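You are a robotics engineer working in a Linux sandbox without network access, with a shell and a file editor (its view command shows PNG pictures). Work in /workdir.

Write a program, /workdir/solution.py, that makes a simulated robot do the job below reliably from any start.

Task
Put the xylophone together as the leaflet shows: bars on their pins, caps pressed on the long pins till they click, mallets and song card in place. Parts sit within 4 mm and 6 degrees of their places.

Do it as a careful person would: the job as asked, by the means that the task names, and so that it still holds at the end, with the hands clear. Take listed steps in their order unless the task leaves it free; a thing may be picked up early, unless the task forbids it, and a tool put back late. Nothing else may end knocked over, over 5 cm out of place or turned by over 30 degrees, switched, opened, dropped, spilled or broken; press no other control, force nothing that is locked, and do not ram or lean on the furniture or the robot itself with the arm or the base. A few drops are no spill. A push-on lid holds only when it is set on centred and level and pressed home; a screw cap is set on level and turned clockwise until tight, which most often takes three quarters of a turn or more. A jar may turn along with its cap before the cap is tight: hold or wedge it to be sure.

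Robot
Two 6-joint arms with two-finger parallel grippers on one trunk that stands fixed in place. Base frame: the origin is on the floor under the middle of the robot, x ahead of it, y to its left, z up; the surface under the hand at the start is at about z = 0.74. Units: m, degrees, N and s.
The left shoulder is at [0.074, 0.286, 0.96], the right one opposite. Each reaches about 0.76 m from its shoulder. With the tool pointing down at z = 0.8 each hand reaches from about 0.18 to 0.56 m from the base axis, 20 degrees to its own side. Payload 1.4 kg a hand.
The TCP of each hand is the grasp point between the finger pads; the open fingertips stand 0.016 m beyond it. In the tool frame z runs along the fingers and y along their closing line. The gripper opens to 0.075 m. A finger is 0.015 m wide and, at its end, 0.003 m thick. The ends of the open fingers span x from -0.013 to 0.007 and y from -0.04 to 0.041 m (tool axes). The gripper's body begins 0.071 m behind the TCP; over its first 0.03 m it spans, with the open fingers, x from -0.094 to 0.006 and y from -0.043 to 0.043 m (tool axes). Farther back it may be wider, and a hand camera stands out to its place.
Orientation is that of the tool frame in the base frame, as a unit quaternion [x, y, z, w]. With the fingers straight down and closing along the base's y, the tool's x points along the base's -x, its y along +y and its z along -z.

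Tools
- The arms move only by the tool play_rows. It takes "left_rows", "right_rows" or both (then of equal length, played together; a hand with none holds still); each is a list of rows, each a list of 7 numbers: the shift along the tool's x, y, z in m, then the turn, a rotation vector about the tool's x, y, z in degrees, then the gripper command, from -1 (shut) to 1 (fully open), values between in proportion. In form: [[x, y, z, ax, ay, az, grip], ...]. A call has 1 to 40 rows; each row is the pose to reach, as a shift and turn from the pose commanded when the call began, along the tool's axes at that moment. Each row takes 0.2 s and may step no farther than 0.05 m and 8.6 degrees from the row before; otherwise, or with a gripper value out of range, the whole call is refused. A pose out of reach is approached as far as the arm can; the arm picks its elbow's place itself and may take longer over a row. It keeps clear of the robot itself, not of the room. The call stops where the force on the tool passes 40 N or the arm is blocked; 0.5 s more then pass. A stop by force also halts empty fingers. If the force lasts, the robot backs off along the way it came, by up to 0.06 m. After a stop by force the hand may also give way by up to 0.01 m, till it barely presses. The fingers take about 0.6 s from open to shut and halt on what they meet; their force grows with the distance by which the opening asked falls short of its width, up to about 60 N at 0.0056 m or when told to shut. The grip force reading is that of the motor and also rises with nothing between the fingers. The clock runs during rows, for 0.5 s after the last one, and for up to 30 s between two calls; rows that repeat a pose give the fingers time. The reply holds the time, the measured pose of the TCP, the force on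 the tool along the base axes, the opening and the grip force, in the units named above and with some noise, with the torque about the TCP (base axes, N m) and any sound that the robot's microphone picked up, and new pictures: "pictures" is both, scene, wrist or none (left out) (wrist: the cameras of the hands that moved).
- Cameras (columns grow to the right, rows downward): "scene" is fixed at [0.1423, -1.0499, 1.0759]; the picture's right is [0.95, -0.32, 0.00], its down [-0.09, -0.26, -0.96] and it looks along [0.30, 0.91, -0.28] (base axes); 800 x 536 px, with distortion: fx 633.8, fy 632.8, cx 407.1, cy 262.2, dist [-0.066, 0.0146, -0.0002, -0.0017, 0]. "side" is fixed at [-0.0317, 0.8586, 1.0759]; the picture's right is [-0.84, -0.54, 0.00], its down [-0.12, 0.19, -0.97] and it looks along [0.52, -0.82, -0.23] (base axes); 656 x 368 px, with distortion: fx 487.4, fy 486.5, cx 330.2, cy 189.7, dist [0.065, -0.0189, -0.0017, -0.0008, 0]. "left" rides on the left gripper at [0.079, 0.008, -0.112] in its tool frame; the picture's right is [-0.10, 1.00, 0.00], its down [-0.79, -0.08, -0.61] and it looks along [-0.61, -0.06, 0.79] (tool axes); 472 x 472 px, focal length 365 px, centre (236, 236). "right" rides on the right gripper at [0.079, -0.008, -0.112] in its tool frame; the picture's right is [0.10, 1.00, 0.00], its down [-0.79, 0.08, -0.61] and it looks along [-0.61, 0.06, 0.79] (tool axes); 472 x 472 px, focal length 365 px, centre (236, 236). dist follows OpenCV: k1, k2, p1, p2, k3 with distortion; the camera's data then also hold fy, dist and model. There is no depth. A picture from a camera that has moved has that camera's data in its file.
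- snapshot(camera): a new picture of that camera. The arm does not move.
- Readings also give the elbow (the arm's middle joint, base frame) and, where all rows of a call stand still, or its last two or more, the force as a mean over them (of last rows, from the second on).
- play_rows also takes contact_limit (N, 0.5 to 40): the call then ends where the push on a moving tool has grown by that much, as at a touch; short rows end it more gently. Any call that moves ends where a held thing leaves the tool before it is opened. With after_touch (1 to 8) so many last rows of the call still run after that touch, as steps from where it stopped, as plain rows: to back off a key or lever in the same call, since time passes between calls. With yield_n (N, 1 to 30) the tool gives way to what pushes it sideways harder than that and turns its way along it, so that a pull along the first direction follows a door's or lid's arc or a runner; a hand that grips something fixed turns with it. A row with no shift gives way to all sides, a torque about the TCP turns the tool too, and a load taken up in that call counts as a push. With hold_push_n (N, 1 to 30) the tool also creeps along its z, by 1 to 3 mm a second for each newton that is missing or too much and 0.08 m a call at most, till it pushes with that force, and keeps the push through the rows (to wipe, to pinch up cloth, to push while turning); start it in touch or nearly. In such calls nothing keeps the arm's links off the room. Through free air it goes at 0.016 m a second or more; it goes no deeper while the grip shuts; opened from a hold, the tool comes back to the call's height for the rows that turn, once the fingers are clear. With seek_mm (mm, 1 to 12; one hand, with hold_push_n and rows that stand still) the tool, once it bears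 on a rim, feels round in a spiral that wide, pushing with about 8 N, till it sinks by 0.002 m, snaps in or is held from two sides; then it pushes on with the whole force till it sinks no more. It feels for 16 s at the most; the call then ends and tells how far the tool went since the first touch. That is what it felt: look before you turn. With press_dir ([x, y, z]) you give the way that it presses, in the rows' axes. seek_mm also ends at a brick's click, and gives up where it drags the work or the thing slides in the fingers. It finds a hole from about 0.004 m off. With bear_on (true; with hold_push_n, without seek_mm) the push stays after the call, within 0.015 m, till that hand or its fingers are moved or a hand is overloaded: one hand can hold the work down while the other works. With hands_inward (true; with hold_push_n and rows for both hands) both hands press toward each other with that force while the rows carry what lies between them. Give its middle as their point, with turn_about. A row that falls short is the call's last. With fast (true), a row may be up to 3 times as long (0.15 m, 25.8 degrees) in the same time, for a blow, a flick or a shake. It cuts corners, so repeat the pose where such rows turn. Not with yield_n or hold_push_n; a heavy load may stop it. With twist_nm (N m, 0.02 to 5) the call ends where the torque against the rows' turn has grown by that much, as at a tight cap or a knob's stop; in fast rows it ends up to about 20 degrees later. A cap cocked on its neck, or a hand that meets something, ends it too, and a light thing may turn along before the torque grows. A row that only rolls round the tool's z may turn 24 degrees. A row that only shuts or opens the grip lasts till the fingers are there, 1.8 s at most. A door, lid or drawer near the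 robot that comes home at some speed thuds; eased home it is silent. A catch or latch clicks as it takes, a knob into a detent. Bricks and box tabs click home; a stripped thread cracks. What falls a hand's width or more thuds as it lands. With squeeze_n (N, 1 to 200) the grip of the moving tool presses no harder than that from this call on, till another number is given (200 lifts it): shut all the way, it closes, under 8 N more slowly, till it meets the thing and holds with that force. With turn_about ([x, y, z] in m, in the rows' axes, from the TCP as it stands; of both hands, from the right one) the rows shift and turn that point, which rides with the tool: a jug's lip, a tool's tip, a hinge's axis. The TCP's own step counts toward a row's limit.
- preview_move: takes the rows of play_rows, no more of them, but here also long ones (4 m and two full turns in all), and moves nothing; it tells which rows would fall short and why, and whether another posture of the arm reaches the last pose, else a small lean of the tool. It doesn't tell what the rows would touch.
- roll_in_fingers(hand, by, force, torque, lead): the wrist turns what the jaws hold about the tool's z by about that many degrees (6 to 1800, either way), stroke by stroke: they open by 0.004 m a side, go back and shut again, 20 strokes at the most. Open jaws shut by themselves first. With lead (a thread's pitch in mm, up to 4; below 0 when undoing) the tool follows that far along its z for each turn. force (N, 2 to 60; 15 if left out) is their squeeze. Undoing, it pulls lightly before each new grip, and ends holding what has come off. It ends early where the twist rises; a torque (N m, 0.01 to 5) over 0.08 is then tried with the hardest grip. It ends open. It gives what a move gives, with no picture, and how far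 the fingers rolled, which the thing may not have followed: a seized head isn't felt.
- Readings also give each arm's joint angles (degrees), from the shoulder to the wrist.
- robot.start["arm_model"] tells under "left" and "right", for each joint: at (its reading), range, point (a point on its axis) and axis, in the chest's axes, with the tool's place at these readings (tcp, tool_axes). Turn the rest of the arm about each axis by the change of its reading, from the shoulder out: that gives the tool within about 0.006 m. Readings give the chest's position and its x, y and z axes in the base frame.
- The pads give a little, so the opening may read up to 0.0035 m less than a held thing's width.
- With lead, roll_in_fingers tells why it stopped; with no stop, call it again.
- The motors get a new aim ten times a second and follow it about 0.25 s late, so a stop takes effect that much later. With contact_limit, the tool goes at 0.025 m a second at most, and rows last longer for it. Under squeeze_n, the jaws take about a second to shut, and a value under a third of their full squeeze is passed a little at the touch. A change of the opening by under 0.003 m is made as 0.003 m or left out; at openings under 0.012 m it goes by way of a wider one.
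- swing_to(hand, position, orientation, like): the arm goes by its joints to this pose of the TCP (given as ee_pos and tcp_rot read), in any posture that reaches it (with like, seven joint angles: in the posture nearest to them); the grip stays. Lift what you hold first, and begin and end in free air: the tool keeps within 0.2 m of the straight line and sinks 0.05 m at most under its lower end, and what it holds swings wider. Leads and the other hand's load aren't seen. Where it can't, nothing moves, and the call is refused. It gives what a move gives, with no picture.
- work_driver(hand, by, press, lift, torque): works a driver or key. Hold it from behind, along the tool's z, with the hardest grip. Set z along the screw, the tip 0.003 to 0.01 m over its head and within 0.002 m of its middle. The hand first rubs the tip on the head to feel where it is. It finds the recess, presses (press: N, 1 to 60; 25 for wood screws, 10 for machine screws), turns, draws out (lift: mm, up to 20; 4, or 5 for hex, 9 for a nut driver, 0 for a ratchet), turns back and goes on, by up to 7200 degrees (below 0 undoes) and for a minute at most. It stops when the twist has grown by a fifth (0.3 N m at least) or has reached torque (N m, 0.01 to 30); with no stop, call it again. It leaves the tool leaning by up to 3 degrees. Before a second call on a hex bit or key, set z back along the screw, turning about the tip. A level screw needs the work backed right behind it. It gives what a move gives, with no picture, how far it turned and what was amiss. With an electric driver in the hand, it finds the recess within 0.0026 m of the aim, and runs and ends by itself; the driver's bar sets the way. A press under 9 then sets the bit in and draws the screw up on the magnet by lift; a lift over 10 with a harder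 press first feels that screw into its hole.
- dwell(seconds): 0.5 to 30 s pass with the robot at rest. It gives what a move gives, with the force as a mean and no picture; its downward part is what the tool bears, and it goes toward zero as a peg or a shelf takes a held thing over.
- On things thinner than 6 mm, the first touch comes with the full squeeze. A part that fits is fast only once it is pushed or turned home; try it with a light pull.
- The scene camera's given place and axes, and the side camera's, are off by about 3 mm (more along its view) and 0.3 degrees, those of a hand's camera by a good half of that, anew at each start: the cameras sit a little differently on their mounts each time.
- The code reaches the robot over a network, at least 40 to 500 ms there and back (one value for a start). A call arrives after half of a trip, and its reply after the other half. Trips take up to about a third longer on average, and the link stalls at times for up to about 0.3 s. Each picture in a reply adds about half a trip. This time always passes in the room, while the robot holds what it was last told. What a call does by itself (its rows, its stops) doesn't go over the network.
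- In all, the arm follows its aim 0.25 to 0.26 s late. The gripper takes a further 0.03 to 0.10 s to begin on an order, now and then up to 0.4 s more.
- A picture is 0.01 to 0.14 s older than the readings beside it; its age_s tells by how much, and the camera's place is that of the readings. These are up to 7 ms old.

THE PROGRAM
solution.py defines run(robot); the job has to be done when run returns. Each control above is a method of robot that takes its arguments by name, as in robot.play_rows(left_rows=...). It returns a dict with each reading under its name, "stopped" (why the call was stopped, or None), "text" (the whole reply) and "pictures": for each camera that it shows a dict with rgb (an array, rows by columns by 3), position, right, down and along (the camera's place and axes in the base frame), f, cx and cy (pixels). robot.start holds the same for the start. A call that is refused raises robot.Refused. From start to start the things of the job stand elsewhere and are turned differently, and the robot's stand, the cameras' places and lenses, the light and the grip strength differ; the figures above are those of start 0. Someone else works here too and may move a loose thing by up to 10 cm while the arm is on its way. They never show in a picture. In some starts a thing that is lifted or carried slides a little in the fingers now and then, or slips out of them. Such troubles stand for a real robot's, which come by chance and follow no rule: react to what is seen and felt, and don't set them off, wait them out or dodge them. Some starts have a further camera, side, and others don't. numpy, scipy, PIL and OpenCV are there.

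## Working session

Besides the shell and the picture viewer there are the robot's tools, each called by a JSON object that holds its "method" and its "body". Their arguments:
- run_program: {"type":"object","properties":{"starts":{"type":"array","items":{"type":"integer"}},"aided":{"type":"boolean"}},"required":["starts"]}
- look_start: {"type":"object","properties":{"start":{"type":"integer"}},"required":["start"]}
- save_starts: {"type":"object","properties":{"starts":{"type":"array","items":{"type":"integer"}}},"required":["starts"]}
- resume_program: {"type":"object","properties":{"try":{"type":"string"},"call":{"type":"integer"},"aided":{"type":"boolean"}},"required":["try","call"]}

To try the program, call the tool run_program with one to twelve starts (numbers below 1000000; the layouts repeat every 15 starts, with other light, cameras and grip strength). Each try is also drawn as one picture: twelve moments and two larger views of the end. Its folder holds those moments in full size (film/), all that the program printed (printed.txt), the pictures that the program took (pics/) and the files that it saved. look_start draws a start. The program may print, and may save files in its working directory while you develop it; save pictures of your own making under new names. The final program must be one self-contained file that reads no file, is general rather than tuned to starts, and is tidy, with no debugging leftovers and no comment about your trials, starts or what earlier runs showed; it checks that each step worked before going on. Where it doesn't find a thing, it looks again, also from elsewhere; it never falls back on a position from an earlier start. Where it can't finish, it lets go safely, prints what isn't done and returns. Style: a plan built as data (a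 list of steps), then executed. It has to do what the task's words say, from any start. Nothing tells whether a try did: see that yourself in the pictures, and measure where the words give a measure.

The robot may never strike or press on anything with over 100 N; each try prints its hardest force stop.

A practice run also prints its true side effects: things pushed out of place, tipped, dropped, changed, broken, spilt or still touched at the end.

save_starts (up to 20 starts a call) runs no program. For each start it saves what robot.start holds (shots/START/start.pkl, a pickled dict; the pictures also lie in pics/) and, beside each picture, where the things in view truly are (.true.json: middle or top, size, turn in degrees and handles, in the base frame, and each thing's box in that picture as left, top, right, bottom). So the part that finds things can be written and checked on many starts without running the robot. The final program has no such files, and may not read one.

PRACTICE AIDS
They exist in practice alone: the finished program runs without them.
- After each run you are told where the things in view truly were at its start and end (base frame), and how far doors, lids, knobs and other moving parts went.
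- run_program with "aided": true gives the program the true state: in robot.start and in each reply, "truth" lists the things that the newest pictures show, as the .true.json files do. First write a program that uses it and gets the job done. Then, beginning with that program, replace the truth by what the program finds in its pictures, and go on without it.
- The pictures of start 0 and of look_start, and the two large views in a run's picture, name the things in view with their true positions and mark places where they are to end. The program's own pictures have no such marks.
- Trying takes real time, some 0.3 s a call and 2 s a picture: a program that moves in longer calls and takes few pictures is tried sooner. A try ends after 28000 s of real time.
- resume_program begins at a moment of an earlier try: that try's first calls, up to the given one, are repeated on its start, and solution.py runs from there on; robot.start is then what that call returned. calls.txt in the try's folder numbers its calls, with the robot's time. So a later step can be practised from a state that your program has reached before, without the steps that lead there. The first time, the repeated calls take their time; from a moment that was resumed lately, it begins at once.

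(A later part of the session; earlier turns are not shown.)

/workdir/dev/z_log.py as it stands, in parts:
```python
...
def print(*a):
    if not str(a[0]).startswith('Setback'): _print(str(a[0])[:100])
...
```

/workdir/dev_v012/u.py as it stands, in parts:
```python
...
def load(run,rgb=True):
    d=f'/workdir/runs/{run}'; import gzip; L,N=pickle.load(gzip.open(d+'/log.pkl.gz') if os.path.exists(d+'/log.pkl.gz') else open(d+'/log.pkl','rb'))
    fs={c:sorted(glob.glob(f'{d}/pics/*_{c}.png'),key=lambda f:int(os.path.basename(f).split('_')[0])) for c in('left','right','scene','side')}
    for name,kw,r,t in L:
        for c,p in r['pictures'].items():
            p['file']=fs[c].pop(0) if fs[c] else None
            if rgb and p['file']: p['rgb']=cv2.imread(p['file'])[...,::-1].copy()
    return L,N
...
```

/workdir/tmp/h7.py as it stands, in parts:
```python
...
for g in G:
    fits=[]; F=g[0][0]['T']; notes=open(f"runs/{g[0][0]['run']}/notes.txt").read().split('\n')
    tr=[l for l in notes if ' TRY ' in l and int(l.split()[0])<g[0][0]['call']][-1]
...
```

{"method": "run_program", "body": {"starts": [69,70,71,72,73,74,75,76,77,78,79,80]}}

```text
start 69: the program ran to its end; ended at 1843 s after 910 calls; force stops 0; side effects: none; picture: runs/015_start69/film.png
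truly, at the start (base frame, m): xylophone frame middle [0.542, 0.135, 0.769], turned -92.0 degrees; xylophone bar middle [0.313, 0.476, 0.745], turned 142.0 degrees; xylophone bar middle [0.71, -0.153, 0.745], turned -51.0 degrees; xylophone bar middle [0.543, 0.347, 0.745], turned -94.0 degrees; xylophone bar middle [0.319, 0.014, 0.745], turned 172.0 degrees; xylophone bar middle [0.737, 0.584, 0.745], turned -166.0 degrees; xylophone bar middle [0.537, -0.189, 0.745], turned 71.0 degrees; xylophone bar middle [0.514, 0.508, 0.745], turned 22.0 degrees; xylophone bar middle [0.568, -0.094, 0.745], turned -79.0 degrees; xylophone mallet middle [0.737, -0.133, 0.757], turned 22.0 degrees; xylophone mallet middle [0.504, -0.18, 0.757], turned -170.0 degrees; song card middle [0.538, 0.638, 0.781], turned -19.0 degrees; pin cap middle [0.378, 0.37, 0.747], turned -82.0 degrees; pin cap middle [0.509, 0.413, 0.747], turned -40.0 degrees; pin cap middle [0.67, 0.462, 0.747], turned 173.0 degrees; pin cap middle [0.299, 0.26, 0.747], turned 114.0 degrees
truly, at the end (base frame, m): xylophone frame middle [0.453, 0.126, 0.769], turned -90.0 degrees; xylophone bar middle [0.467, 0.266, 0.781], turned 90.0 degrees; xylophone bar middle [0.469, 0.225, 0.781], turned 90.0 degrees; xylophone bar middle [0.467, 0.186, 0.781], turned -90.0 degrees; xylophone bar middle [0.467, 0.146, 0.781], turned 90.0 degrees; xylophone bar middle [0.468, 0.106, 0.781], turned 90.0 degrees; xylophone bar middle [0.467, 0.065, 0.781], turned 90.0 degrees; xylophone bar middle [0.467, 0.027, 0.781], turned 91.0 degrees; xylophone bar middle [0.467, -0.015, 0.781], turned -90.0 degrees; xylophone mallet middle [0.361, 0.209, 0.77], turned 90.0 degrees; xylophone mallet middle [0.36, 0.04,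 0.77], turned -89.0 degrees; song card middle [0.558, 0.046, 0.789], turned -90.0 degrees; pin cap middle [0.506, 0.186, 0.796], turned -93.0 degrees; pin cap middle [0.51, 0.266, 0.796], turned -51.0 degrees; pin cap middle [0.504, 0.146, 0.796], turned 152.0 degrees; pin cap middle [0.502, 0.106, 0.796], turned -173.0 degrees
The xylophone is put together.

start 70: the program ran to its end; ended at 1574 s after 827 calls; force stops 0; side effects: none; picture: runs/015_start70/film.png
truly, at the start (base frame, m): xylophone frame middle [0.524, 0.131, 0.769], turned -90.0 degrees; xylophone bar middle [0.645, 0.643, 0.745], turned -106.0 degrees; xylophone bar middle [0.636, -0.294, 0.745], turned -89.0 degrees; xylophone bar middle [0.766, 0.348, 0.745], turned -84.0 degrees; xylophone bar middle [0.376, -0.307, 0.745], turned -102.0 degrees; xylophone bar middle [0.493, 0.388, 0.745], turned 5.0 degrees; xylophone bar middle [0.367, -0.163, 0.745], turned 173.0 degrees; xylophone bar middle [0.264, 0.369, 0.745], turned 169.0 degrees; xylophone bar middle [0.542, -0.165, 0.745], turned -178.0 degrees; xylophone mallet middle [0.359, -0.147, 0.757], turned 170.0 degrees; xylophone mallet middle [0.548, -0.45, 0.748], turned -118.0 degrees; song card middle [0.632, 0.518, 0.781], turned 27.0 degrees; pin cap middle [0.369, -0.001, 0.747], turned -36.0 degrees; pin cap middle [0.441, 0.442, 0.747], turned -79.0 degrees; pin cap middle [0.376, 0.348, 0.747], turned -64.0 degrees; pin cap middle [0.562, 0.386, 0.747], turned 10.0 degrees
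truly, at the end (base frame, m): xylophone frame middle [0.388, 0.098, 0.769], turned -89.0 degrees; xylophone bar middle [0.4, 0.238, 0.781], turned -89.0 degrees; xylophone bar middle [0.401, 0.199, 0.781], turned 91.0 degrees; xylophone bar middle [0.401, 0.159, 0.781], turned -89.0 degrees; xylophone bar middle [0.401, 0.117, 0.781], turned -89.0 degrees; xylophone bar middle [0.402, 0.079, 0.781], turned 91.0 degrees; xylophone bar middle [0.402, 0.038, 0.781], turned 91.0 degrees; xylophone bar middle [0.403, 0.0, 0.781], turned 91.0 degrees; xylophone bar middle [0.403, -0.042, 0.781], turned -89.0 degrees; xylophone mallet middle [0.296, 0.011, 0.77], turned -89.0 degrees; xylophone mallet middle [0.294, 0.182, 0.77], turned 91.0 degrees; song card middle [0.494, 0.02, 0.789], turned -89.0 degrees; pin cap middle [0.439, 0.119, 0.796], turned 25.0 degrees; pin cap middle [0.443, 0.239, 0.796], turned -114.0 degrees; pin cap middle [0.442, 0.199, 0.796], turned -89.0 degrees; pin cap middle [0.44, 0.159, 0.796], turned -9.0 degrees
The xylophone is put together.

start 71: the program ran to its end; ended at 1859 s after 1046 calls; force stops 0; side effects: none; picture: runs/015_start71/film.png
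truly, at the start (base frame, m): xylophone frame middle [0.355, 0.045, 0.769], turned 1.0 degrees; xylophone bar middle [0.568, 0.395, 0.745], turned 73.0 degrees; xylophone bar middle [0.74, -0.332, 0.745], turned 14.0 degrees; xylophone bar middle [0.59, 0.197, 0.745], turned -5.0 degrees; xylophone bar middle [0.471, -0.232, 0.745], turned -83.0 degrees; xylophone bar middle [0.308, 0.307, 0.745], turned 72.0 degrees; xylophone bar middle [0.373, -0.16, 0.745], turned -53.0 degrees; xylophone bar middle [0.491, 0.62, 0.745], turned -19.0 degrees; xylophone bar middle [0.618, -0.156, 0.745], turned -81.0 degrees; xylophone mallet middle [0.491, -0.243, 0.757], turned 128.0 degrees; xylophone mallet middle [0.453, -0.486, 0.748], turned -32.0 degrees; song card middle [0.576, 0.497, 0.781], turned 6.0 degrees; pin cap middle [0.407, 0.274, 0.747], turned -32.0 degrees; pin cap middle [0.644, 0.155, 0.747], turned -86.0 degrees; pin cap middle [0.635, 0.307, 0.747], turned -60.0 degrees; pin cap middle [0.552, 0.291, 0.747], turned -7.0 degrees
truly, at the end (base frame, m): xylophone frame middle [0.423, 0.09, 0.769], turned 1.0 degrees; xylophone bar middle [0.282, 0.103, 0.781], turned 1.0 degrees; xylophone bar middle [0.322, 0.101, 0.781], turned -178.0 degrees; xylophone bar middle [0.362, 0.105, 0.781], turned 1.0 degrees; xylophone bar middle [0.402, 0.103, 0.781], turned 1.0 degrees; xylophone bar middle [0.442, 0.104, 0.781], turned 1.0 degrees; xylophone bar middle [0.482, 0.105, 0.781], turned -179.0 degrees; xylophone bar middle [0.522, 0.107, 0.781], turned -179.0 degrees; xylophone bar middle [0.562, 0.109, 0.781], turned 2.0 degrees; xylophone mallet middle [0.341, -0.005, 0.77], turned -179.0 degrees; xylophone mallet middle [0.512, -0.001, 0.77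], turned 1.0 degrees; song card middle [0.5, 0.197, 0.789], turned 1.0 degrees; pin cap middle [0.282, 0.144, 0.796], turned -106.0 degrees; pin cap middle [0.522, 0.138, 0.796], turned -161.0 degrees; pin cap middle [0.442, 0.14, 0.796], turned -150.0 degrees; pin cap middle [0.362, 0.142, 0.796], turned -98.0 degrees
The xylophone is put together.

start 72: the program ran to its end; ended at 1417 s after 879 calls; force stops 0; side effects: none; picture: runs/015_start72/film.png
truly, at the start (base frame, m): xylophone frame middle [0.547, 0.148, 0.769], turned -91.0 degrees; xylophone bar middle [0.57, 0.471, 0.745], turned -90.0 degrees; xylophone bar middle [0.574, -0.232, 0.745], turned -85.0 degrees; xylophone bar middle [0.579, 0.369, 0.745], turned -88.0 degrees; xylophone bar middle [0.501, -0.181, 0.745], turned -85.0 degrees; xylophone bar middle [0.351, 0.522, 0.745], turned -2.0 degrees; xylophone bar middle [0.564, -0.458, 0.745], turned -159.0 degrees; xylophone bar middle [0.537, 0.423, 0.745], turned -96.0 degrees; xylophone bar middle [0.518, -0.106, 0.745], turned 120.0 degrees; xylophone mallet middle [0.372, -0.11, 0.748], turned 166.0 degrees; xylophone mallet middle [0.643, -0.181, 0.753], turned -91.0 degrees; song card middle [0.549, 0.55, 0.781], turned 4.0 degrees; pin cap middle [0.35, 0.225, 0.747], turned 47.0 degrees; pin cap middle [0.302, 0.374, 0.747], turned 136.0 degrees; pin cap middle [0.348, 0.268, 0.747], turned -68.0 degrees; pin cap middle [0.429, 0.368, 0.747], turned -82.0 degrees
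truly, at the end (base frame, m): xylophone frame middle [0.388, 0.12, 0.769], turned -91.0 degrees; xylophone bar middle [0.404, 0.261, 0.781], turned -91.0 degrees; xylophone bar middle [0.404, 0.22, 0.781], turned -91.0 degrees; xylophone bar middle [0.403, 0.181, 0.781], turned -91.0 degrees; xylophone bar middle [0.403, 0.141, 0.781], turned -91.0 degrees; xylophone bar middle [0.402, 0.101, 0.781], turned -91.0 degrees; xylophone bar middle [0.401, 0.059, 0.781], turned -91.0 degrees; xylophone bar middle [0.401, 0.021, 0.781], turned -91.0 degrees; xylophone bar middle [0.4, -0.021, 0.781], turned 89.0 degrees; xylophone mallet middle [0.295, 0.037, 0.77], turned -91.0 degrees; xylophone mallet middle [0.296, 0.208, 0.77], turned 89.0 degrees; song card middle [0.492, 0.037, 0.789], turned -91.0 degrees; pin cap middle [0.448, 0.259, 0.796], turned 48.0 degrees; pin cap middle [0.44, 0.14, 0.796], turned 91.0 degrees; pin cap middle [0.445, 0.219, 0.796], turned -86.0 degrees; pin cap middle [0.442, 0.18, 0.796], turned -114.0 degrees
The xylophone is put together.

start 73: the program ran to its end; ended at 1490 s after 766 calls; force stops 0; side effects: none; picture: runs/015_start73/film.png
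truly, at the start (base frame, m): xylophone frame middle [0.543, -0.004, 0.769], turned -87.0 degrees; xylophone bar middle [0.561, 0.33, 0.745], turned -87.0 degrees; xylophone bar middle [0.35, -0.347, 0.745], turned -106.0 degrees; xylophone bar middle [0.566, 0.223, 0.745], turned -84.0 degrees; xylophone bar middle [0.534, -0.273, 0.745], turned 101.0 degrees; xylophone bar middle [0.493, 0.403, 0.745], turned -93.0 degrees; xylophone bar middle [0.57, -0.324, 0.745], turned -92.0 degrees; xylophone bar middle [0.533, 0.28, 0.745], turned -89.0 degrees; xylophone bar middle [0.349, -0.488, 0.745], turned -147.0 degrees; xylophone mallet middle [0.38, -0.305, 0.754], turned -131.0 degrees; xylophone mallet middle [0.603, -0.28, 0.756], turned -25.0 degrees; song card middle [0.438, 0.465, 0.781], turned -3.0 degrees; pin cap middle [0.544, 0.448, 0.747], turned 160.0 degrees; pin cap middle [0.595, 0.422, 0.747], turned 99.0 degrees; pin cap middle [0.316, 0.09, 0.747], turned 89.0 degrees; pin cap middle [0.311, 0.17, 0.747], turned -97.0 degrees
truly, at the end (base frame, m): xylophone frame middle [0.378, 0.008, 0.769], turned -86.0 degrees; xylophone bar middle [0.381, 0.149, 0.781], turned -85.0 degrees; xylophone bar middle [0.384, 0.107, 0.781], turned -86.0 degrees; xylophone bar middle [0.387, 0.069, 0.781], turned -85.0 degrees; xylophone bar middle [0.39, 0.027, 0.781], turned 94.0 degrees; xylophone bar middle [0.394, -0.01, 0.781], turned -85.0 degrees; xylophone bar middle [0.396, -0.052, 0.781], turned -86.0 degrees; xylophone bar middle [0.399, -0.09, 0.781], turned -85.0 degrees; xylophone bar middle [0.402, -0.132, 0.781], turned -86.0 degrees; xylophone mallet middle [0.278, 0.085, 0.77], turned 95.0 degrees; xylophone mallet middle [0.291,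 -0.086, 0.77], turned -86.0 degrees; song card middle [0.488, -0.064, 0.789], turned -86.0 degrees; pin cap middle [0.432, -0.129, 0.796], turned 87.0 degrees; pin cap middle [0.431, -0.089, 0.796], turned 86.0 degrees; pin cap middle [0.424, 0.151, 0.796], turned 123.0 degrees; pin cap middle [0.425, 0.111, 0.796], turned -80.0 degrees
The xylophone is put together.

start 74: the program ran to its end; ended at 2045 s after 1166 calls; force stops 0; side effects: none; picture: runs/015_start74/film.png
truly, at the start (base frame, m): xylophone frame middle [0.53, 0.0, 0.769], turned -90.0 degrees; xylophone bar middle [0.497, 0.55, 0.745], turned -90.0 degrees; xylophone bar middle [0.594, -0.576, 0.745], turned -65.0 degrees; xylophone bar middle [0.579, 0.245, 0.745], turned -81.0 degrees; xylophone bar middle [0.659, -0.348, 0.745], turned 45.0 degrees; xylophone bar middle [0.588, 0.341, 0.745], turned 51.0 degrees; xylophone bar middle [0.508, -0.32, 0.745], turned -62.0 degrees; xylophone bar middle [0.444, 0.258, 0.745], turned -45.0 degrees; xylophone bar middle [0.32, -0.182, 0.745], turned -116.0 degrees; xylophone mallet middle [0.388, -0.333, 0.748], turned 154.0 degrees; xylophone mallet middle [0.553, -0.565, 0.748], turned -152.0 degrees; song card middle [0.487, 0.449, 0.781], turned 8.0 degrees; pin cap middle [0.28, 0.363, 0.747], turned -102.0 degrees; pin cap middle [0.421, 0.373, 0.747], turned -121.0 degrees; pin cap middle [0.284, 0.095, 0.747], turned -163.0 degrees; pin cap middle [0.722, 0.362, 0.747], turned 138.0 degrees
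truly, at the end (base frame, m): xylophone frame middle [0.359, 0.008, 0.769], turned -88.0 degrees; xylophone bar middle [0.368, 0.15, 0.781], turned -88.0 degrees; xylophone bar middle [0.371, 0.108, 0.781], turned -88.0 degrees; xylophone bar middle [0.371, 0.07, 0.781], turned -88.0 degrees; xylophone bar middle [0.372, 0.028, 0.781], turned 92.0 degrees; xylophone bar middle [0.374, -0.01, 0.781], turned 92.0 degrees; xylophone bar middle [0.375, -0.052, 0.781], turned -88.0 degrees; xylophone bar middle [0.376, -0.09, 0.781], turned -88.0 degrees; xylophone bar middle [0.378, -0.132, 0.781], turned -88.0 degrees; xylophone mallet middle [0.27, -0.08, 0.77], turned -88.0 degrees; xylophone mallet middle [0.263, 0.089, 0.77], turned 92.0 degrees; song card middle [0.466, -0.069, 0.789], turned -88.0 degrees; pin cap middle [0.41, 0.07, 0.796], turned -131.0 degrees; pin cap middle [0.412, 0.15, 0.796], turned -134.0 degrees; pin cap middle [0.411, 0.11, 0.796], turned -131.0 degrees; pin cap middle [0.408, -0.09, 0.796], turned 125.0 degrees
The xylophone is put together.

start 75: the program ran to its end; ended at 1717 s after 900 calls; force stops 0; side effects: none; picture: runs/015_start75/film.png
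truly, at the start (base frame, m): xylophone frame middle [0.562, 0.002, 0.769], turned -87.0 degrees; xylophone bar middle [0.55, 0.329, 0.745], turned -85.0 degrees; xylophone bar middle [0.485, -0.593, 0.745], turned 75.0 degrees; xylophone bar middle [0.576, 0.22, 0.745], turned -96.0 degrees; xylophone bar middle [0.347, -0.36, 0.745], turned 35.0 degrees; xylophone bar middle [0.255, 0.293, 0.745], turned 133.0 degrees; xylophone bar middle [0.647, -0.308, 0.745], turned -103.0 degrees; xylophone bar middle [0.558, 0.28, 0.745], turned -89.0 degrees; xylophone bar middle [0.316, -0.207, 0.745], turned 57.0 degrees; xylophone mallet middle [0.757, -0.303, 0.754], turned -166.0 degrees; xylophone mallet middle [0.318, -0.248, 0.755], turned -130.0 degrees; song card middle [0.572, 0.49, 0.781], turned -12.0 degrees; pin cap middle [0.372, 0.226, 0.747], turned -89.0 degrees; pin cap middle [0.55, 0.423, 0.747], turned 32.0 degrees; pin cap middle [0.325, -0.013, 0.747], turned 26.0 degrees; pin cap middle [0.459, 0.269, 0.747], turned 141.0 degrees
truly, at the end (base frame, m): xylophone frame middle [0.376, 0.027, 0.769], turned -85.0 degrees; xylophone bar middle [0.377, 0.168, 0.781], turned -85.0 degrees; xylophone bar middle [0.382, 0.129, 0.781], turned 95.0 degrees; xylophone bar middle [0.384, 0.089, 0.781], turned -85.0 degrees; xylophone bar middle [0.388, 0.047, 0.781], turned 95.0 degrees; xylophone bar middle [0.391, 0.009, 0.781], turned 95.0 degrees; xylophone bar middle [0.395, -0.032, 0.781], turned -85.0 degrees; xylophone bar middle [0.398, -0.07, 0.781], turned -85.0 degrees; xylophone bar middle [0.402, -0.112, 0.781], turned 96.0 degrees; xylophone mallet middle [0.275, 0.102, 0.77], turned 95.0 degrees; xylophone mallet middle [0.29, -0.067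, 0.77], turned -85.0 degrees; song card middle [0.487, -0.043, 0.789], turned -85.0 degrees; pin cap middle [0.422, 0.132, 0.796], turned -173.0 degrees; pin cap middle [0.423, 0.092, 0.796], turned 22.0 degrees; pin cap middle [0.428, -0.028, 0.796], turned 2.0 degrees; pin cap middle [0.42, 0.172, 0.796], turned 130.0 degrees
The xylophone is put together.

start 76: the program ran to its end; ended at 1340 s after 755 calls; force stops 0; side effects: none; picture: runs/015_start76/film.png
truly, at the start (base frame, m): xylophone frame middle [0.536, 0.0, 0.769], turned -88.0 degrees; xylophone bar middle [0.591, 0.335, 0.745], turned -90.0 degrees; xylophone bar middle [0.616, -0.329, 0.745], turned -96.0 degrees; xylophone bar middle [0.521, 0.247, 0.745], turned -95.0 degrees; xylophone bar middle [0.434, -0.303, 0.745], turned -131.0 degrees; xylophone bar middle [0.762, 0.293, 0.745], turned 72.0 degrees; xylophone bar middle [0.46, -0.575, 0.745], turned -106.0 degrees; xylophone bar middle [0.435, 0.533, 0.745], turned -88.0 degrees; xylophone bar middle [0.588, -0.267, 0.745], turned -84.0 degrees; xylophone mallet middle [0.388, -0.303, 0.754], turned 157.0 degrees; xylophone mallet middle [0.55, -0.575, 0.751], turned -59.0 degrees; song card middle [0.405, 0.422, 0.781], turned -9.0 degrees; pin cap middle [0.337, 0.236, 0.747], turned -171.0 degrees; pin cap middle [0.635, 0.21, 0.747], turned 92.0 degrees; pin cap middle [0.294, 0.252, 0.747], turned -179.0 degrees; pin cap middle [0.462, 0.316, 0.747], turned -140.0 degrees
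truly, at the end (base frame, m): xylophone frame middle [0.362, 0.023, 0.769], turned -87.0 degrees; xylophone bar middle [0.368, 0.165, 0.781], turned -86.0 degrees; xylophone bar middle [0.37, 0.123, 0.781], turned -87.0 degrees; xylophone bar middle [0.372, 0.085, 0.781], turned -87.0 degrees; xylophone bar middle [0.375, 0.043, 0.781], turned -87.0 degrees; xylophone bar middle [0.377, 0.005, 0.781], turned 93.0 degrees; xylophone bar middle [0.38, -0.037, 0.781], turned -86.0 degrees; xylophone bar middle [0.382, -0.075, 0.781], turned -87.0 degrees; xylophone bar middle [0.384, -0.117, 0.781], turned -87.0 degrees; xylophone mallet middle [0.274, -0.068, 0.77], turned -87.0 degrees; xylophone mallet middle [0.264, 0.101, 0.77], turned 94.0 degrees; song card middle [0.475, -0.051, 0.789], turned -87.0 degrees; pin cap middle [0.411, 0.126, 0.796], turned -169.0 degrees; pin cap middle [0.413, -0.074, 0.796], turned 111.0 degrees; pin cap middle [0.412, 0.086, 0.796], turned -145.0 degrees; pin cap middle [0.411, 0.166, 0.796], turned -151.0 degrees
The xylophone is put together.

start 77: the program ran to its end; ended at 1607 s after 806 calls; force stops 0; side effects: none; picture: runs/015_start77/film.png
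truly, at the start (base frame, m): xylophone frame middle [0.53, 0.15, 0.769], turned -90.0 degrees; xylophone bar middle [0.689, 0.47, 0.745], turned -164.0 degrees; xylophone bar middle [0.548, -0.222, 0.745], turned -97.0 degrees; xylophone bar middle [0.553, 0.366, 0.745], turned -88.0 degrees; xylophone bar middle [0.579, -0.103, 0.745], turned -93.0 degrees; xylophone bar middle [0.289, 0.43, 0.745], turned 85.0 degrees; xylophone bar middle [0.572, -0.17, 0.745], turned -88.0 degrees; xylophone bar middle [0.49, 0.466, 0.745], turned 122.0 degrees; xylophone bar middle [0.414, -0.293, 0.745], turned 149.0 degrees; xylophone mallet middle [0.505, -0.375, 0.748], turned 179.0 degrees; xylophone mallet middle [0.625, -0.207, 0.748], turned -9.0 degrees; song card middle [0.513, 0.622, 0.781], turned -15.0 degrees; pin cap middle [0.37, 0.197, 0.747], turned 99.0 degrees; pin cap middle [0.433, 0.382, 0.747], turned 92.0 degrees; pin cap middle [0.585, 0.476, 0.747], turned 49.0 degrees; pin cap middle [0.366, 0.507, 0.747], turned 23.0 degrees
truly, at the end (base frame, m): xylophone frame middle [0.401, 0.156, 0.769], turned -89.0 degrees; xylophone bar middle [0.413, 0.295, 0.781], turned 90.0 degrees; xylophone bar middle [0.414, 0.256, 0.781], turned 91.0 degrees; xylophone bar middle [0.414, 0.216, 0.781], turned -89.0 degrees; xylophone bar middle [0.415, 0.177, 0.781], turned -89.0 degrees; xylophone bar middle [0.418, 0.135, 0.781], turned 91.0 degrees; xylophone bar middle [0.416, 0.095, 0.781], turned -89.0 degrees; xylophone bar middle [0.417, 0.057, 0.781], turned 91.0 degrees; xylophone bar middle [0.419, 0.016, 0.781], turned 91.0 degrees; xylophone mallet middle [0.31, 0.068, 0.77], turned -89.0 degrees; xylophone mallet middle [0.307, 0.239, 0.77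], turned 91.0 degrees; song card middle [0.506, 0.077, 0.789], turned -89.0 degrees; pin cap middle [0.451, 0.137, 0.796], turned 85.0 degrees; pin cap middle [0.454, 0.217, 0.796], turned 60.0 degrees; pin cap middle [0.449, 0.097, 0.796], turned 34.0 degrees; pin cap middle [0.452, 0.177, 0.796], turned -34.0 degrees
The xylophone is put together.

start 78: the program ran to its end; ended at 1596 s after 940 calls; force stops 0; side effects: none; picture: runs/015_start78/film.png
truly, at the start (base frame, m): xylophone frame middle [0.487, 0.22, 0.769], turned -5.0 degrees; xylophone bar middle [0.366, 0.594, 0.745], turned -81.0 degrees; xylophone bar middle [0.642, -0.169, 0.745], turned -77.0 degrees; xylophone bar middle [0.597, 0.415, 0.745], turned -113.0 degrees; xylophone bar middle [0.404, -0.143, 0.745], turned -75.0 degrees; xylophone bar middle [0.396, 0.45, 0.745], turned -158.0 degrees; xylophone bar middle [0.706, -0.097, 0.745], turned -76.0 degrees; xylophone bar middle [0.665, 0.542, 0.745], turned -144.0 degrees; xylophone bar middle [0.442, 0.008, 0.745], turned 135.0 degrees; xylophone mallet middle [0.626, -0.146, 0.755], turned 158.0 degrees; xylophone mallet middle [0.511, -0.114, 0.749], turned -65.0 degrees; song card middle [0.526, 0.532, 0.781], turned -8.0 degrees; pin cap middle [0.473, 0.398, 0.747], turned 125.0 degrees; pin cap middle [0.268, 0.405, 0.747], turned 134.0 degrees; pin cap middle [0.558, 0.6, 0.747], turned -165.0 degrees; pin cap middle [0.343, 0.669, 0.747], turned -37.0 degrees
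truly, at the end (base frame, m): xylophone frame middle [0.412, 0.202, 0.769], turned -4.0 degrees; xylophone bar middle [0.272, 0.229, 0.781], turned 175.0 degrees; xylophone bar middle [0.313, 0.226, 0.781], turned -5.0 degrees; xylophone bar middle [0.352, 0.223, 0.781], turned 175.0 degrees; xylophone bar middle [0.393, 0.218, 0.781], turned -5.0 degrees; xylophone bar middle [0.432, 0.216, 0.781], turned 176.0 degrees; xylophone bar middle [0.472, 0.214, 0.781], turned 176.0 degrees; xylophone bar middle [0.511, 0.21, 0.781], turned 176.0 degrees; xylophone bar middle [0.552, 0.207, 0.781], turned 176.0 degrees; xylophone mallet middle [0.486, 0.103, 0.77], turned -5.0 degrees; xylophone mallet middle [0.317, 0.116, 0.77], turned 176.0 degrees; song card middle [0.498, 0.298, 0.789], turned -4.0 degrees; pin cap middle [0.316, 0.265, 0.796], turned 0.0 degrees; pin cap middle [0.356, 0.26, 0.796], turned -50.0 degrees; pin cap middle [0.435, 0.25, 0.796], turned 86.0 degrees; pin cap middle [0.277, 0.27, 0.796], turned -28.0 degrees
The xylophone is put together.

start 79: the program ran to its end; ended at 1379 s after 815 calls; force stops 0; side effects: none; picture: runs/015_start79/film.png
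truly, at the start (base frame, m): xylophone frame middle [0.526, 0.247, 0.769], turned 180.0 degrees; xylophone bar middle [0.534, 0.519, 0.745], turned -95.0 degrees; xylophone bar middle [0.526, 0.024, 0.745], turned 45.0 degrees; xylophone bar middle [0.524, 0.414, 0.745], turned 94.0 degrees; xylophone bar middle [0.251, -0.15, 0.745], turned -64.0 degrees; xylophone bar middle [0.64, 0.459, 0.745], turned 91.0 degrees; xylophone bar middle [0.579, -0.151, 0.745], turned 94.0 degrees; xylophone bar middle [0.428, 0.643, 0.745], turned -173.0 degrees; xylophone bar middle [0.648, 0.013, 0.745], turned -24.0 degrees; xylophone mallet middle [0.443, -0.002, 0.748], turned 102.0 degrees; xylophone mallet middle [0.58, -0.196, 0.754], turned -31.0 degrees; song card middle [0.568, 0.678, 0.781], turned -4.0 degrees; pin cap middle [0.296, 0.512, 0.747], turned 81.0 degrees; pin cap middle [0.225, 0.39, 0.747], turned -36.0 degrees; pin cap middle [0.286, 0.37, 0.747], turned 49.0 degrees; pin cap middle [0.535, 0.578, 0.747], turned -159.0 degrees
truly, at the end (base frame, m): xylophone frame middle [0.46, 0.236, 0.769], turned 179.0 degrees; xylophone bar middle [0.599, 0.219, 0.781], turned 179.0 degrees; xylophone bar middle [0.559, 0.22, 0.781], turned -1.0 degrees; xylophone bar middle [0.519, 0.221, 0.781], turned -1.0 degrees; xylophone bar middle [0.48, 0.222, 0.781], turned 178.0 degrees; xylophone bar middle [0.44, 0.223, 0.781], turned -2.0 degrees; xylophone bar middle [0.4, 0.223, 0.781], turned 178.0 degrees; xylophone bar middle [0.36, 0.224, 0.781], turned -1.0 degrees; xylophone bar middle [0.32, 0.225, 0.781], turned -1.0 degrees; xylophone mallet middle [0.376, 0.331, 0.77], turned 179.0 degrees; xylophone mallet middle [0.546, 0.328, 0.77], turned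 -1.0 degrees; song card middle [0.38, 0.135, 0.789], turned -1.0 degrees; pin cap middle [0.479, 0.185, 0.796], turned -71.0 degrees; pin cap middle [0.32, 0.195, 0.796], turned -142.0 degrees; pin cap middle [0.519, 0.182, 0.796], turned -147.0 degrees; pin cap middle [0.359, 0.193, 0.796], turned 78.0 degrees
The xylophone is put together.

start 80: the program ran to its end; ended at 1745 s after 1041 calls; force stops 1, the hardest at 40 N; side effects: none; picture: runs/015_start80/film.png
truly, at the start (base frame, m): xylophone frame middle [0.523, 0.059, 0.769], turned -90.0 degrees; xylophone bar middle [0.433, 0.474, 0.745], turned 162.0 degrees; xylophone bar middle [0.516, -0.54, 0.745], turned 150.0 degrees; xylophone bar middle [0.497, 0.27, 0.745], turned -93.0 degrees; xylophone bar middle [0.328, -0.413, 0.745], turned 171.0 degrees; xylophone bar middle [0.583, 0.407, 0.745], turned 72.0 degrees; xylophone bar middle [0.652, -0.237, 0.745], turned 177.0 degrees; xylophone bar middle [0.577, 0.333, 0.745], turned -98.0 degrees; xylophone bar middle [0.478, -0.285, 0.745], turned 135.0 degrees; xylophone mallet middle [0.403, -0.435, 0.748], turned -106.0 degrees; xylophone mallet middle [0.675, -0.333, 0.748], turned -173.0 degrees; song card middle [0.571, 0.544, 0.781], turned -12.0 degrees; pin cap middle [0.634, 0.289, 0.747], turned 171.0 degrees; pin cap middle [0.373, 0.279, 0.747], turned -101.0 degrees; pin cap middle [0.312, 0.208, 0.747], turned 145.0 degrees; pin cap middle [0.411, 0.352, 0.747], turned -95.0 degrees
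truly, at the end (base frame, m): xylophone frame middle [0.373, 0.044, 0.769], turned -91.0 degrees; xylophone bar middle [0.388, 0.185, 0.781], turned 89.0 degrees; xylophone bar middle [0.388, 0.143, 0.781], turned 89.0 degrees; xylophone bar middle [0.387, 0.105, 0.781], turned -90.0 degrees; xylophone bar middle [0.387, 0.063, 0.781], turned -90.0 degrees; xylophone bar middle [0.388, 0.025, 0.781], turned 90.0 degrees; xylophone bar middle [0.386, -0.017, 0.781], turned -90.0 degrees; xylophone bar middle [0.387, -0.055, 0.781], turned -90.0 degrees; xylophone bar middle [0.385, -0.096, 0.781], turned 90.0 degrees; xylophone mallet middle [0.279, -0.042, 0.77], turned -90.0 degrees; xylophone mallet middle [0.281, 0.132, 0.77], turned 90.0 degrees; song card middle [0.478, -0.035, 0.789], turned -91.0 degrees; pin cap middle [0.417, -0.056, 0.796], turned 166.0 degrees; pin cap middle [0.429, 0.144, 0.796], turned -119.0 degrees; pin cap middle [0.426, 0.104, 0.796], turned 145.0 degrees; pin cap middle [0.431, 0.184, 0.796], turned -124.0 degrees
The xylophone is put together.
```

```bash
cd /workdir; cat > tmp/tc.py <<'E'
# usage: lines of "start  fx fy  redx redy pinkx pinky yaw  m1x m1y m2x m2y cx cy" in mm
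import sys,numpy as np
for l in sys.stdin:
    v=np.array(l.split(),float)
    if not len(v): continue
    f=v[1:3]; a=np.radians(v[3]); R=np.array([[np.cos(a),-np.sin(a)],[np.sin(a),np.cos(a)]]); P=(v[4:].reshape(-1,2)-f)@R
    print(int(v[0]),'mallets out/side',[(round(abs(p[0])-86,1),round(p[1]+93.7,1)) for p in P[:2]],'card',(P[2]-(80.5,105.3)).round(1))
E
python tmp/tc.py <<'E' | sed 's/np.float64//g'
69 453 126 -90 361 209 360 40 558 46
70 388 98 -89.3 296 11 294 182 494 20
71 423 90 1.2 341 -5 512 -1 500 197
72 388 120 -90.9 295 37 296 208 492 37
73 378 8 -85.7 278 85 291 -86 488 -64
74 359 8 -88.2 270 -80 263 89 466 -69
75 376 27 -85.1 275 102 290 -67 487 -43
76 362 23 -86.7 274 -68 264 101 475 -51
77 401 156 -89 310 68 307 239 506 77
78 412 202 -4.4 486 103 317 116 498 298
79 460 236 178.8 376 331 546 328 380 135
80 373 44 -90.5 279 -42 281 132 478 -35
E
grep -a "SETBACK\|EVENT\|CRASH\|LET GO\|NOT FOUND\|MISS\|STROKE\|FAR" runs/015_start*/notes.txt | sed 's|runs/015_start||; s|/notes.txt||' | cut -c1-170
```

```text
69 mallets out/side [((-3.0), (1.7)), ((0.0), (0.7))] card [-0.5 -0.3]
70 mallets out/side [((-0.1), (0.6)), ((-0.9), (0.7))] card [-1.2 -0.3]
71 mallets out/side [((-2.0), (0.4)), ((1.1), (0.9))] card [-1.3  0.1]
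72 mallets out/side [((-1.5), (2.0)), ((0.5), (0.3))] card [ 0.9 -0. ]
73 mallets out/side [((-1.7), (-0.2)), ((1.2), (-0.1))] card [-0.5 -1. ]
74 mallets out/side [((-0.8), (2.0)), ((-2.0), (0.3))] card [-0.2 -0.8]
75 mallets out/side [((-2.6), (-0.5)), ((0.3), (-0.0))] card [-1.3 -0.7]
76 mallets out/side [((-0.2), (0.6)), ((-2.5), (0.4))] card [-0.1  3.3]
77 mallets out/side [((0.4), (1.2)), ((-1.4), (1.2))] card [ 0.3 -1.7]
78 mallets out/side [((-4.6), (0.7)), ((2.1), (0.7))] card [-2.1 -3. ]
79 mallets out/side [((-0.0), (0.5)), ((-1.9), (-0.1))] card [-2.6 -2.6]
80 mallets out/side [((0.8), (0.5)), ((1.2), (0.9))] card [-2.4  0.4]
69:286 STROKE teal bar left press [0.7464 0.5803 0.74  ] 104 -> [0.6974 0.5171 0.74  ] 104
69:325 STROKE teal bar left hook [0.7052 0.5144 0.74  ] 95 -> [0.6433 0.5598 0.74  ] 56
69:464 sight pink bar None None FAR
69:464 SETBACK put the pink bar on its pins the pink bar is not where it was
69:734 STROKE cap 8 right press [ 0.7586 -0.0784  0.7403] 0 -> [ 0.6442 -0.1146  0.7403] 0
70:135 STROKE red bar left press [0.6493 0.6472 0.74  ] 165 -> [0.546  0.5863 0.74  ] 165
70:674 sight mallet 1 28/0.57(0/0) [ 0.  -7.6 -0.7  0.  -0.   7.2] FAR
70:674 SETBACK lay the first mallet in its cradles the mallet 1 lies a little aside
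70:677 sight mallet 1 None None FAR
70:677 SETBACK lay the first mallet in its cradles the mallet 1 is not where it was
71:85 STROKE yellow bar left press [0.5923 0.1958 0.7401] 85 -> [0.5624 0.1938 0.7401] 85
71:167 STROKE orange bar right press [ 0.7399 -0.3376  0.7401] 104 -> [ 0.6224 -0.3622  0.7401] 104
71:188 SETBACK put the orange bar on its pins the orange bar did not come along
71:188 STROKE orange bar right press [ 0.7303 -0.3386  0.74  ] 110 -> [ 0.6128 -0.3629  0.74  ] 110
71:205 SETBACK put the orange bar on its pins the orange bar did not come along
71:205 STROKE orange bar right press [ 0.7228 -0.3395  0.74  ] 116 -> [ 0.603  -0.3324  0.74  ] 116
71:402 SETBACK put the blue bar on its pins the right arm cannot reach there
72:198 STROKE mallet 2 right hook [ 0.6492 -0.2469  0.7583] -91 -> [ 0.6622 -0.2396  0.7583] -31
72:236 sight orange bar 90/0.97(18/21) [-13.5 -14.1   1.7  -0.    0.    0.6] FAR
72:236 SETBACK put the orange bar on its pins the orange bar lies a little aside
72:605 sight cap 4 None None FAR
72:605 SETBACK press a cap on the blue bar's long pin the cap 4 is not where it was
72:699 sight cap 3 62/0.72c(62/86) [ 0.7  0.4  1.1 -0.  -0.  -0. ] FAR
72:816 SETBACK stand the song card in its slot the song card does not lie right in its seat
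73:86 sight cap 6 74/0.87c(74/85) [-0.4  0.3  0.3  0.   0.  -0. ] FAR
73:122 sight cap 8 78/0.92c(78/85) [-0.6  0.3  0.4  0.   0.   0. ] FAR
73:695 SETBACK lay the second mallet in its cradles the mallet 2 does not lie right in its seat
74:104 sight cap 6 65/0.76c(65/85) [-0.3  0.8  1.1  0.  -0.   0. ] FAR
74:167 SETBACK put the orange bar on its pins the orange bar lies a little aside
74:218 SETBACK put the orange bar on its pins there is no way to bring a bar to its place
74:219 SETBACK put the orange bar on its pins there is no way to bring a bar to its place
74:357 sight green bar None None FAR
74:357 SETBACK put the green bar on its pins the green bar is not where it was
74:582 SETBACK press a cap on the yellow bar's long pin the cap 5 does not click
74:687 sight cap 6 70/0.81c(70/86) [-2.4  0.5  1.  -0.  -0.  -0. ] FAR
74:783 STROKE cap 4 right press [ 0.7566 -0.1589  0.7402] 0 -> [ 0.6368 -0.1515  0.7402] 0
74:788 sight cap 4 None None FAR
74:788 SETBACK press a cap on the pink bar's long pin the cap 4 is not where it was
74:795 STROKE cap 4 right press [ 0.7565 -0.1577  0.7403] 0 -> [ 0.6367 -0.1505  0.7403] 0
74:797 sight cap 4 None None FAR
74:797 SETBACK press a cap on the pink bar's long pin the cap 4 is not where it was
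74:805 STROKE cap 4 right press [ 0.7561 -0.1587  0.7406] 0 -> [ 0.6363 -0.1513  0.7406] 0
74:807 sight cap 4 None None FAR
74:807 SETBACK press a cap on the pink bar's long pin the cap 4 is not where it was
74:866 STROKE cap 4 right press [ 0.7563 -0.1589  0.7402] 0 -> [ 0.6365 -0.1515  0.7402] 0
74:869 sight cap 4 None None FAR
74:869 SETBACK press a cap on the pink bar's long pin the cap 4 is not where it was
74:876 STROKE cap 4 right press [ 0.7563 -0.1577  0.7403] 0 -> [ 0.6366 -0.1505  0.7403] 0
74:878 sight cap 4 50/0.62c(50/80) [-3.7 -1.2  3.7 -0.  -0.1 -0. ] FAR
74:893 SETBACK press a cap on the pink bar's long pin the cap 4 did not come along
74:893 STROKE cap 4 right press [ 0.7544 -0.1536  0.7399] 0 -> [ 0.6346 -0.1472  0.7399] 0
74:896 sight cap 4 None None FAR
74:896 SETBACK press a cap on the pink bar's long pin the cap 4 is not where it was
74:955 STROKE cap 4 right press [ 0.7532 -0.1541  0.7401] 0 -> [ 0.6358 -0.1788  0.7401] 0
74:985 sight cap 4 57/0.70c(57/81) [-3.4  0.9  2.6  0.  -0.1 -0. ] FAR
75:563 sight cap 7 67/0.81c(67/83) [-0.6  0.8  1.1 -0.  -0.  -0. ] FAR
75:768 SETBACK lay the second mallet in its cradles the mallet 1 lies a little aside
76:459 sight cap 6 62/0.76c(62/82) [-0.5  0.4  0.8 -0.  -0.   0. ] FAR
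76:572 STROKE cap 1 right press [ 0.7445 -0.3865  0.7401] 0 -> [ 0.6334 -0.3412  0.7401] 0
76:576 sight cap 1 68/0.86c(68/79) [-1.   0.2  1.7 -0.  -0.   0. ] FAR
77:139 STROKE red bar left hook [0.6948 0.4795 0.7401] 107 -> [0.6229 0.4956 0.7401] 79
78:307 STROKE purple bar left press [0.6669 0.5415 0.7401] 125 -> [0.6762 0.462  0.7401] 125
78:332 STROKE purple bar left press [0.6838 0.4523 0.74  ] 107 -> [0.5672 0.4238 0.74  ] 107
78:648 sight cap 5 63/0.74c(63/85) [-2.1  0.8  1.6 -0.  -0.   0. ] FAR
78:889 SETBACK stand the song card in its slot the song card does not lie right in its seat
79:276 SETBACK put the blue bar on its pins the mallet 2 lies a little aside
79:306 SETBACK put the blue bar on its pins the fingers missed the blue bar
79:384 SETBACK put the pink bar on its pins the pink bar lies a little aside
80:238 EVENT stopped in row 5 (right hand): the force on the tool passed its limit at 40 N (the readings are from after the stop); the commanded pose is now the measured 
80:238 SETBACK put the green bar on its pins the right arm was stopped: stopped in row 5 (right hand): the force on the tool passed its limit at 40 N (the readings are fr
80:242 sight green bar None None FAR
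80:242 SETBACK put the green bar on its pins the green bar is not where it was
80:333 STROKE blue bar right hook [ 0.6486 -0.2358  0.7402] 87 -> [ 0.6187 -0.2247  0.7402] 71
80:474 sight cap 6 62/0.72c(62/86) [ 1.2  0.8  1.2  0.  -0.  -0. ] FAR
80:666 sight cap 4 60/0.70c(60/86) [-1.   0.2  1.   0.  -0.  -0. ] FAR
80:933 SETBACK stand the song card in its slot the fingers missed the song card
```

```bash
cd /workdir; for f in runs/015_start*/notes.txt; do echo -n "$(echo $f | cut -c15-16) "; grep -a "OFFSET mallet\|OFFSET song" $f | sed 's/.*OFFSET //; s/mallet /m/; s/song card/c/; s/\[ */ /' | awk '{printf "%s:%s ", $1,$2}'; echo; done
```

```text
69 m1:-0.1 m2:-1.2 c:-0.5 m1:0.5 m2:-1.8 
70 m1:1.5 m2:0.7 c:-0.9 m1:1.3 m2:-0.8 
71 m2:0.7 m1:-0.3 c:-1.6 m2:1. m1:-0.8 
72 m1:-0.6 m2:0.9 c:-0.8 c:1.8 m1:-0.8 m2:1.6 
73 m1:1.8 m2:3.2 m2:-0.5 c:-0.7 m1:1.6 m2:0. 
74 m2:0.5 m1:-0.4 c:0.6 m2:-0.3 m1:-1.5 
75 m2:1.1 m1:-1.1 c:0.6 m2:0.7 m1:-1.9 
76 m1:0.8 m2:-2.2 c:-0. m1:0.8 m2:-1.1 
77 m1:0.8 m2:1. c:0.5 m1:1.7 m2:-0.3 
78 m1:-2.8 m2:2.2 c:-7.2 c:-1.7 m1:-2.9 m2:1.2 
79 m1:-0.1 m2:-0.5 c:0.8 m1:0. m2:-0.4 
80 m2:2. m1:1.5 c:-1.7 m2:1.4 m1:2. 
```

```bash
cd /workdir; ls start0/pics shots/0 shots/0/pics; python -c "
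import json,glob
d=json.load(open(sorted(glob.glob('shots/0/pics/*scene*.true.json'))[0]))
for t in (d if isinstance(d,list) else d.get('things',d)):
    if any(k in str(t) for k in ('mallet','frame','card')): print(t)
"; ls; grep -l "0.086\|1525" tmp/*.py dev/exp*.py dev/fit0.py
```

```text
shots/0:
pics
start.pkl

shots/0/pics:
000_left.json
000_left.png
000_left.true.json
000_right.json
000_right.png
000_right.true.json
000_scene.json
000_scene.png
000_scene.true.json
000_side.json
000_side.png
000_side.true.json

start0/pics:
000_left.json
000_left.png
000_right.json
000_right.png
000_scene.json
000_scene.png
000_side.json
000_side.png
{'name': 'xylophone frame', 'centre': [0.562, 0.002, 0.769], 'size': [0.35, 0.24, 0.058], 'yaw': -87.0, 'tilt': 0, 'foot_top_z': [0.74, 0.798], 'box': [352, 221, 548, 304]}
{'name': 'xylophone mallet', 'centre': [0.757, -0.303, 0.754], 'size': [0.154, 0.021, 0.021], 'yaw': -166.0, 'tilt': 6, 'foot_top_z': [0.735, 0.773], 'box': [596, 294, 665, 312]}
{'name': 'xylophone mallet', 'centre': [0.318, -0.248, 0.755], 'size': [0.154, 0.021, 0.021], 'yaw': -130.0, 'tilt': 4, 'foot_top_z': [0.739, 0.771], 'box': [310, 298, 368, 351]}
{'name': 'song card', 'centre': [0.572, 0.49, 0.781], 'size': [0.1, 0.004, 0.07], 'yaw': -12.0, 'tilt': 2, 'foot_top_z': [0.746, 0.816], 'box': [354, 187, 393, 215]}
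dev
dev_v012
pics
runs
shots
solution.py
start0
tmp
```

View /workdir/start0/pics/000_scene.png

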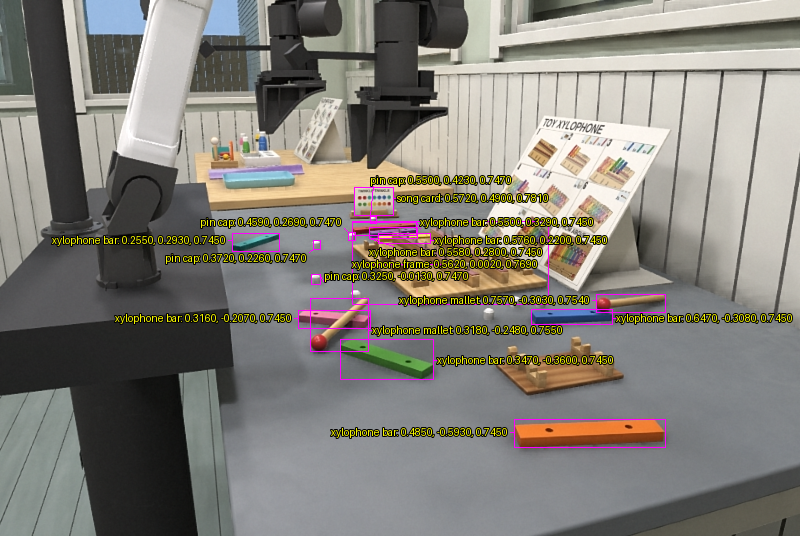

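```bash
cd /workdir; ls pics | head; sed -n '/^def make_frame/,$p' dev/b_things.py
```

```text
def make_frame():
    board = Box((0, 0, 0.0082), (0.175, 0.12, 0.0056))
    rails = [Box((0, BARS_V + s * 0.0353, 0.0247), (0.165, 0.007, 0.011), -s * 2.81) for s in (-1, 1)]
    felts = [Box(rail.T[:3, 3] + 0.0103 * UP, (0.165, 0.007, 0.0007), yaw_of(rail.T)) for rail in rails]
    blocks = slot_boxes(*SLOT) + [Box((u, CRADLES_V + s * 0.0105, 0.0234), (0.005, 0.0035, 0.0096))
                                  for u in CRADLES_U for s in (-1, 1)]
    floors = [Box((u, CRADLES_V, 0.0185), (0.005, 0.007, 0.0048)) for u in CRADLES_U]
    tips = [pin_place(i, long) for i in range(8) for long in (False, True)]
    pins = [Box(tip * (1, 1, 0.5), (0.002, 0.002, tip[2] / 2)) for tip in tips]
    pin_edges = [row for tip in tips for row in round_edges([(0.0024, -0.0024), (0.0012, 0), (0, 0)], tip, 12,
                                                            [(0.0024, z) for z in np.linspace(-0.0025, -0.01, 6)])]
    outlines = [Outline("warm", box_edges(board, 0.006)), Outline("felt", [r for f in felts for r in box_edges(f, 0.004)])]
    details = [Outline(None, pin_edges), Outline(None, [row for box in blocks for row in box_edges(box, 0.004)], True)]
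    return Thing("frame", "frame", [board, *rails, *blocks, *floors, *pins], outlines, details)


def make_stand():
    base = Box((0, 0, 0.003), (0.0675, 0.025, 0.003))
    return Thing("card stand", "fixture", [base] + slot_boxes(0, 0, 0.006), [Outline("warm", box_edges(base))])


def make_rack():
    base = Box((0, 0, 0.003), (0.0575, 0.0425, 0.003))
    posts = [Box((x, 0, 0.013), (0.01, 0.04, 0.013)) for x in (-0.046, 0.046)]
    return Thing("mallet rack", "fixture", [base] + posts, [Outline("warm", box_edges(base))])


def make_leaflet():
    """It leans back from its foot, along its x."""
    return Thing("leaflet", "fixture", [Box((0.09 + 0.025 * k, 0, 0.045 * k + 0.0225), (0.1, 0.23, 0.0225)) for k in range(6)])


def seat_of(thing, place=None):
    """Where a thing belongs, in the frame's axes. place is the number of a cap's pin or a mallet's cradles."""
    place = thing.index if place is None else place
    if thing.kind == "bar":
        return flat(pin_place(place, True)[0], BARS_V, 90, FELT_TOP)
    if thing.kind == "cap":
        return flat(*pin_place(place, True)[:2], 0, CAP_SEAT)
    if thing.kind == "mallet":
        return flat(0, CRADLES_V, 180 * place, CRADLE_FLOOR + HANDLE_RADIUS) @ pose(p=(BALL_U, 0, 0))
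    return pose(p=SLOT)
```

```bash
cd /workdir; grep -l -i "leaflet\|homog" tmp/*.py dev/exp*.py; ls runs | head -30 | tr '\n' ' '; ls -la tmp/H.npy; grep -l "H.npy" tmp/*.py
```

```text
tmp/e4.py
dev/exp7.py
002_start14 003_start14 003_start9 004_start14 004_start5 004_start7 005_start0 005_start1 005_start10 005_start11 005_start2 005_start3 005_start4 005_start5 005_start6 005_start7 005_start8 005_start9 006_start12 006_start13 006_start14 007_start11 007_start26 008_start11 008_start26 009_start11 010_start15 010_start17 010_start24 010_start41 -rw-r--r-- 1 agent agent 576128 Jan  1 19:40 tmp/H.npy
tmp/d3.py
```

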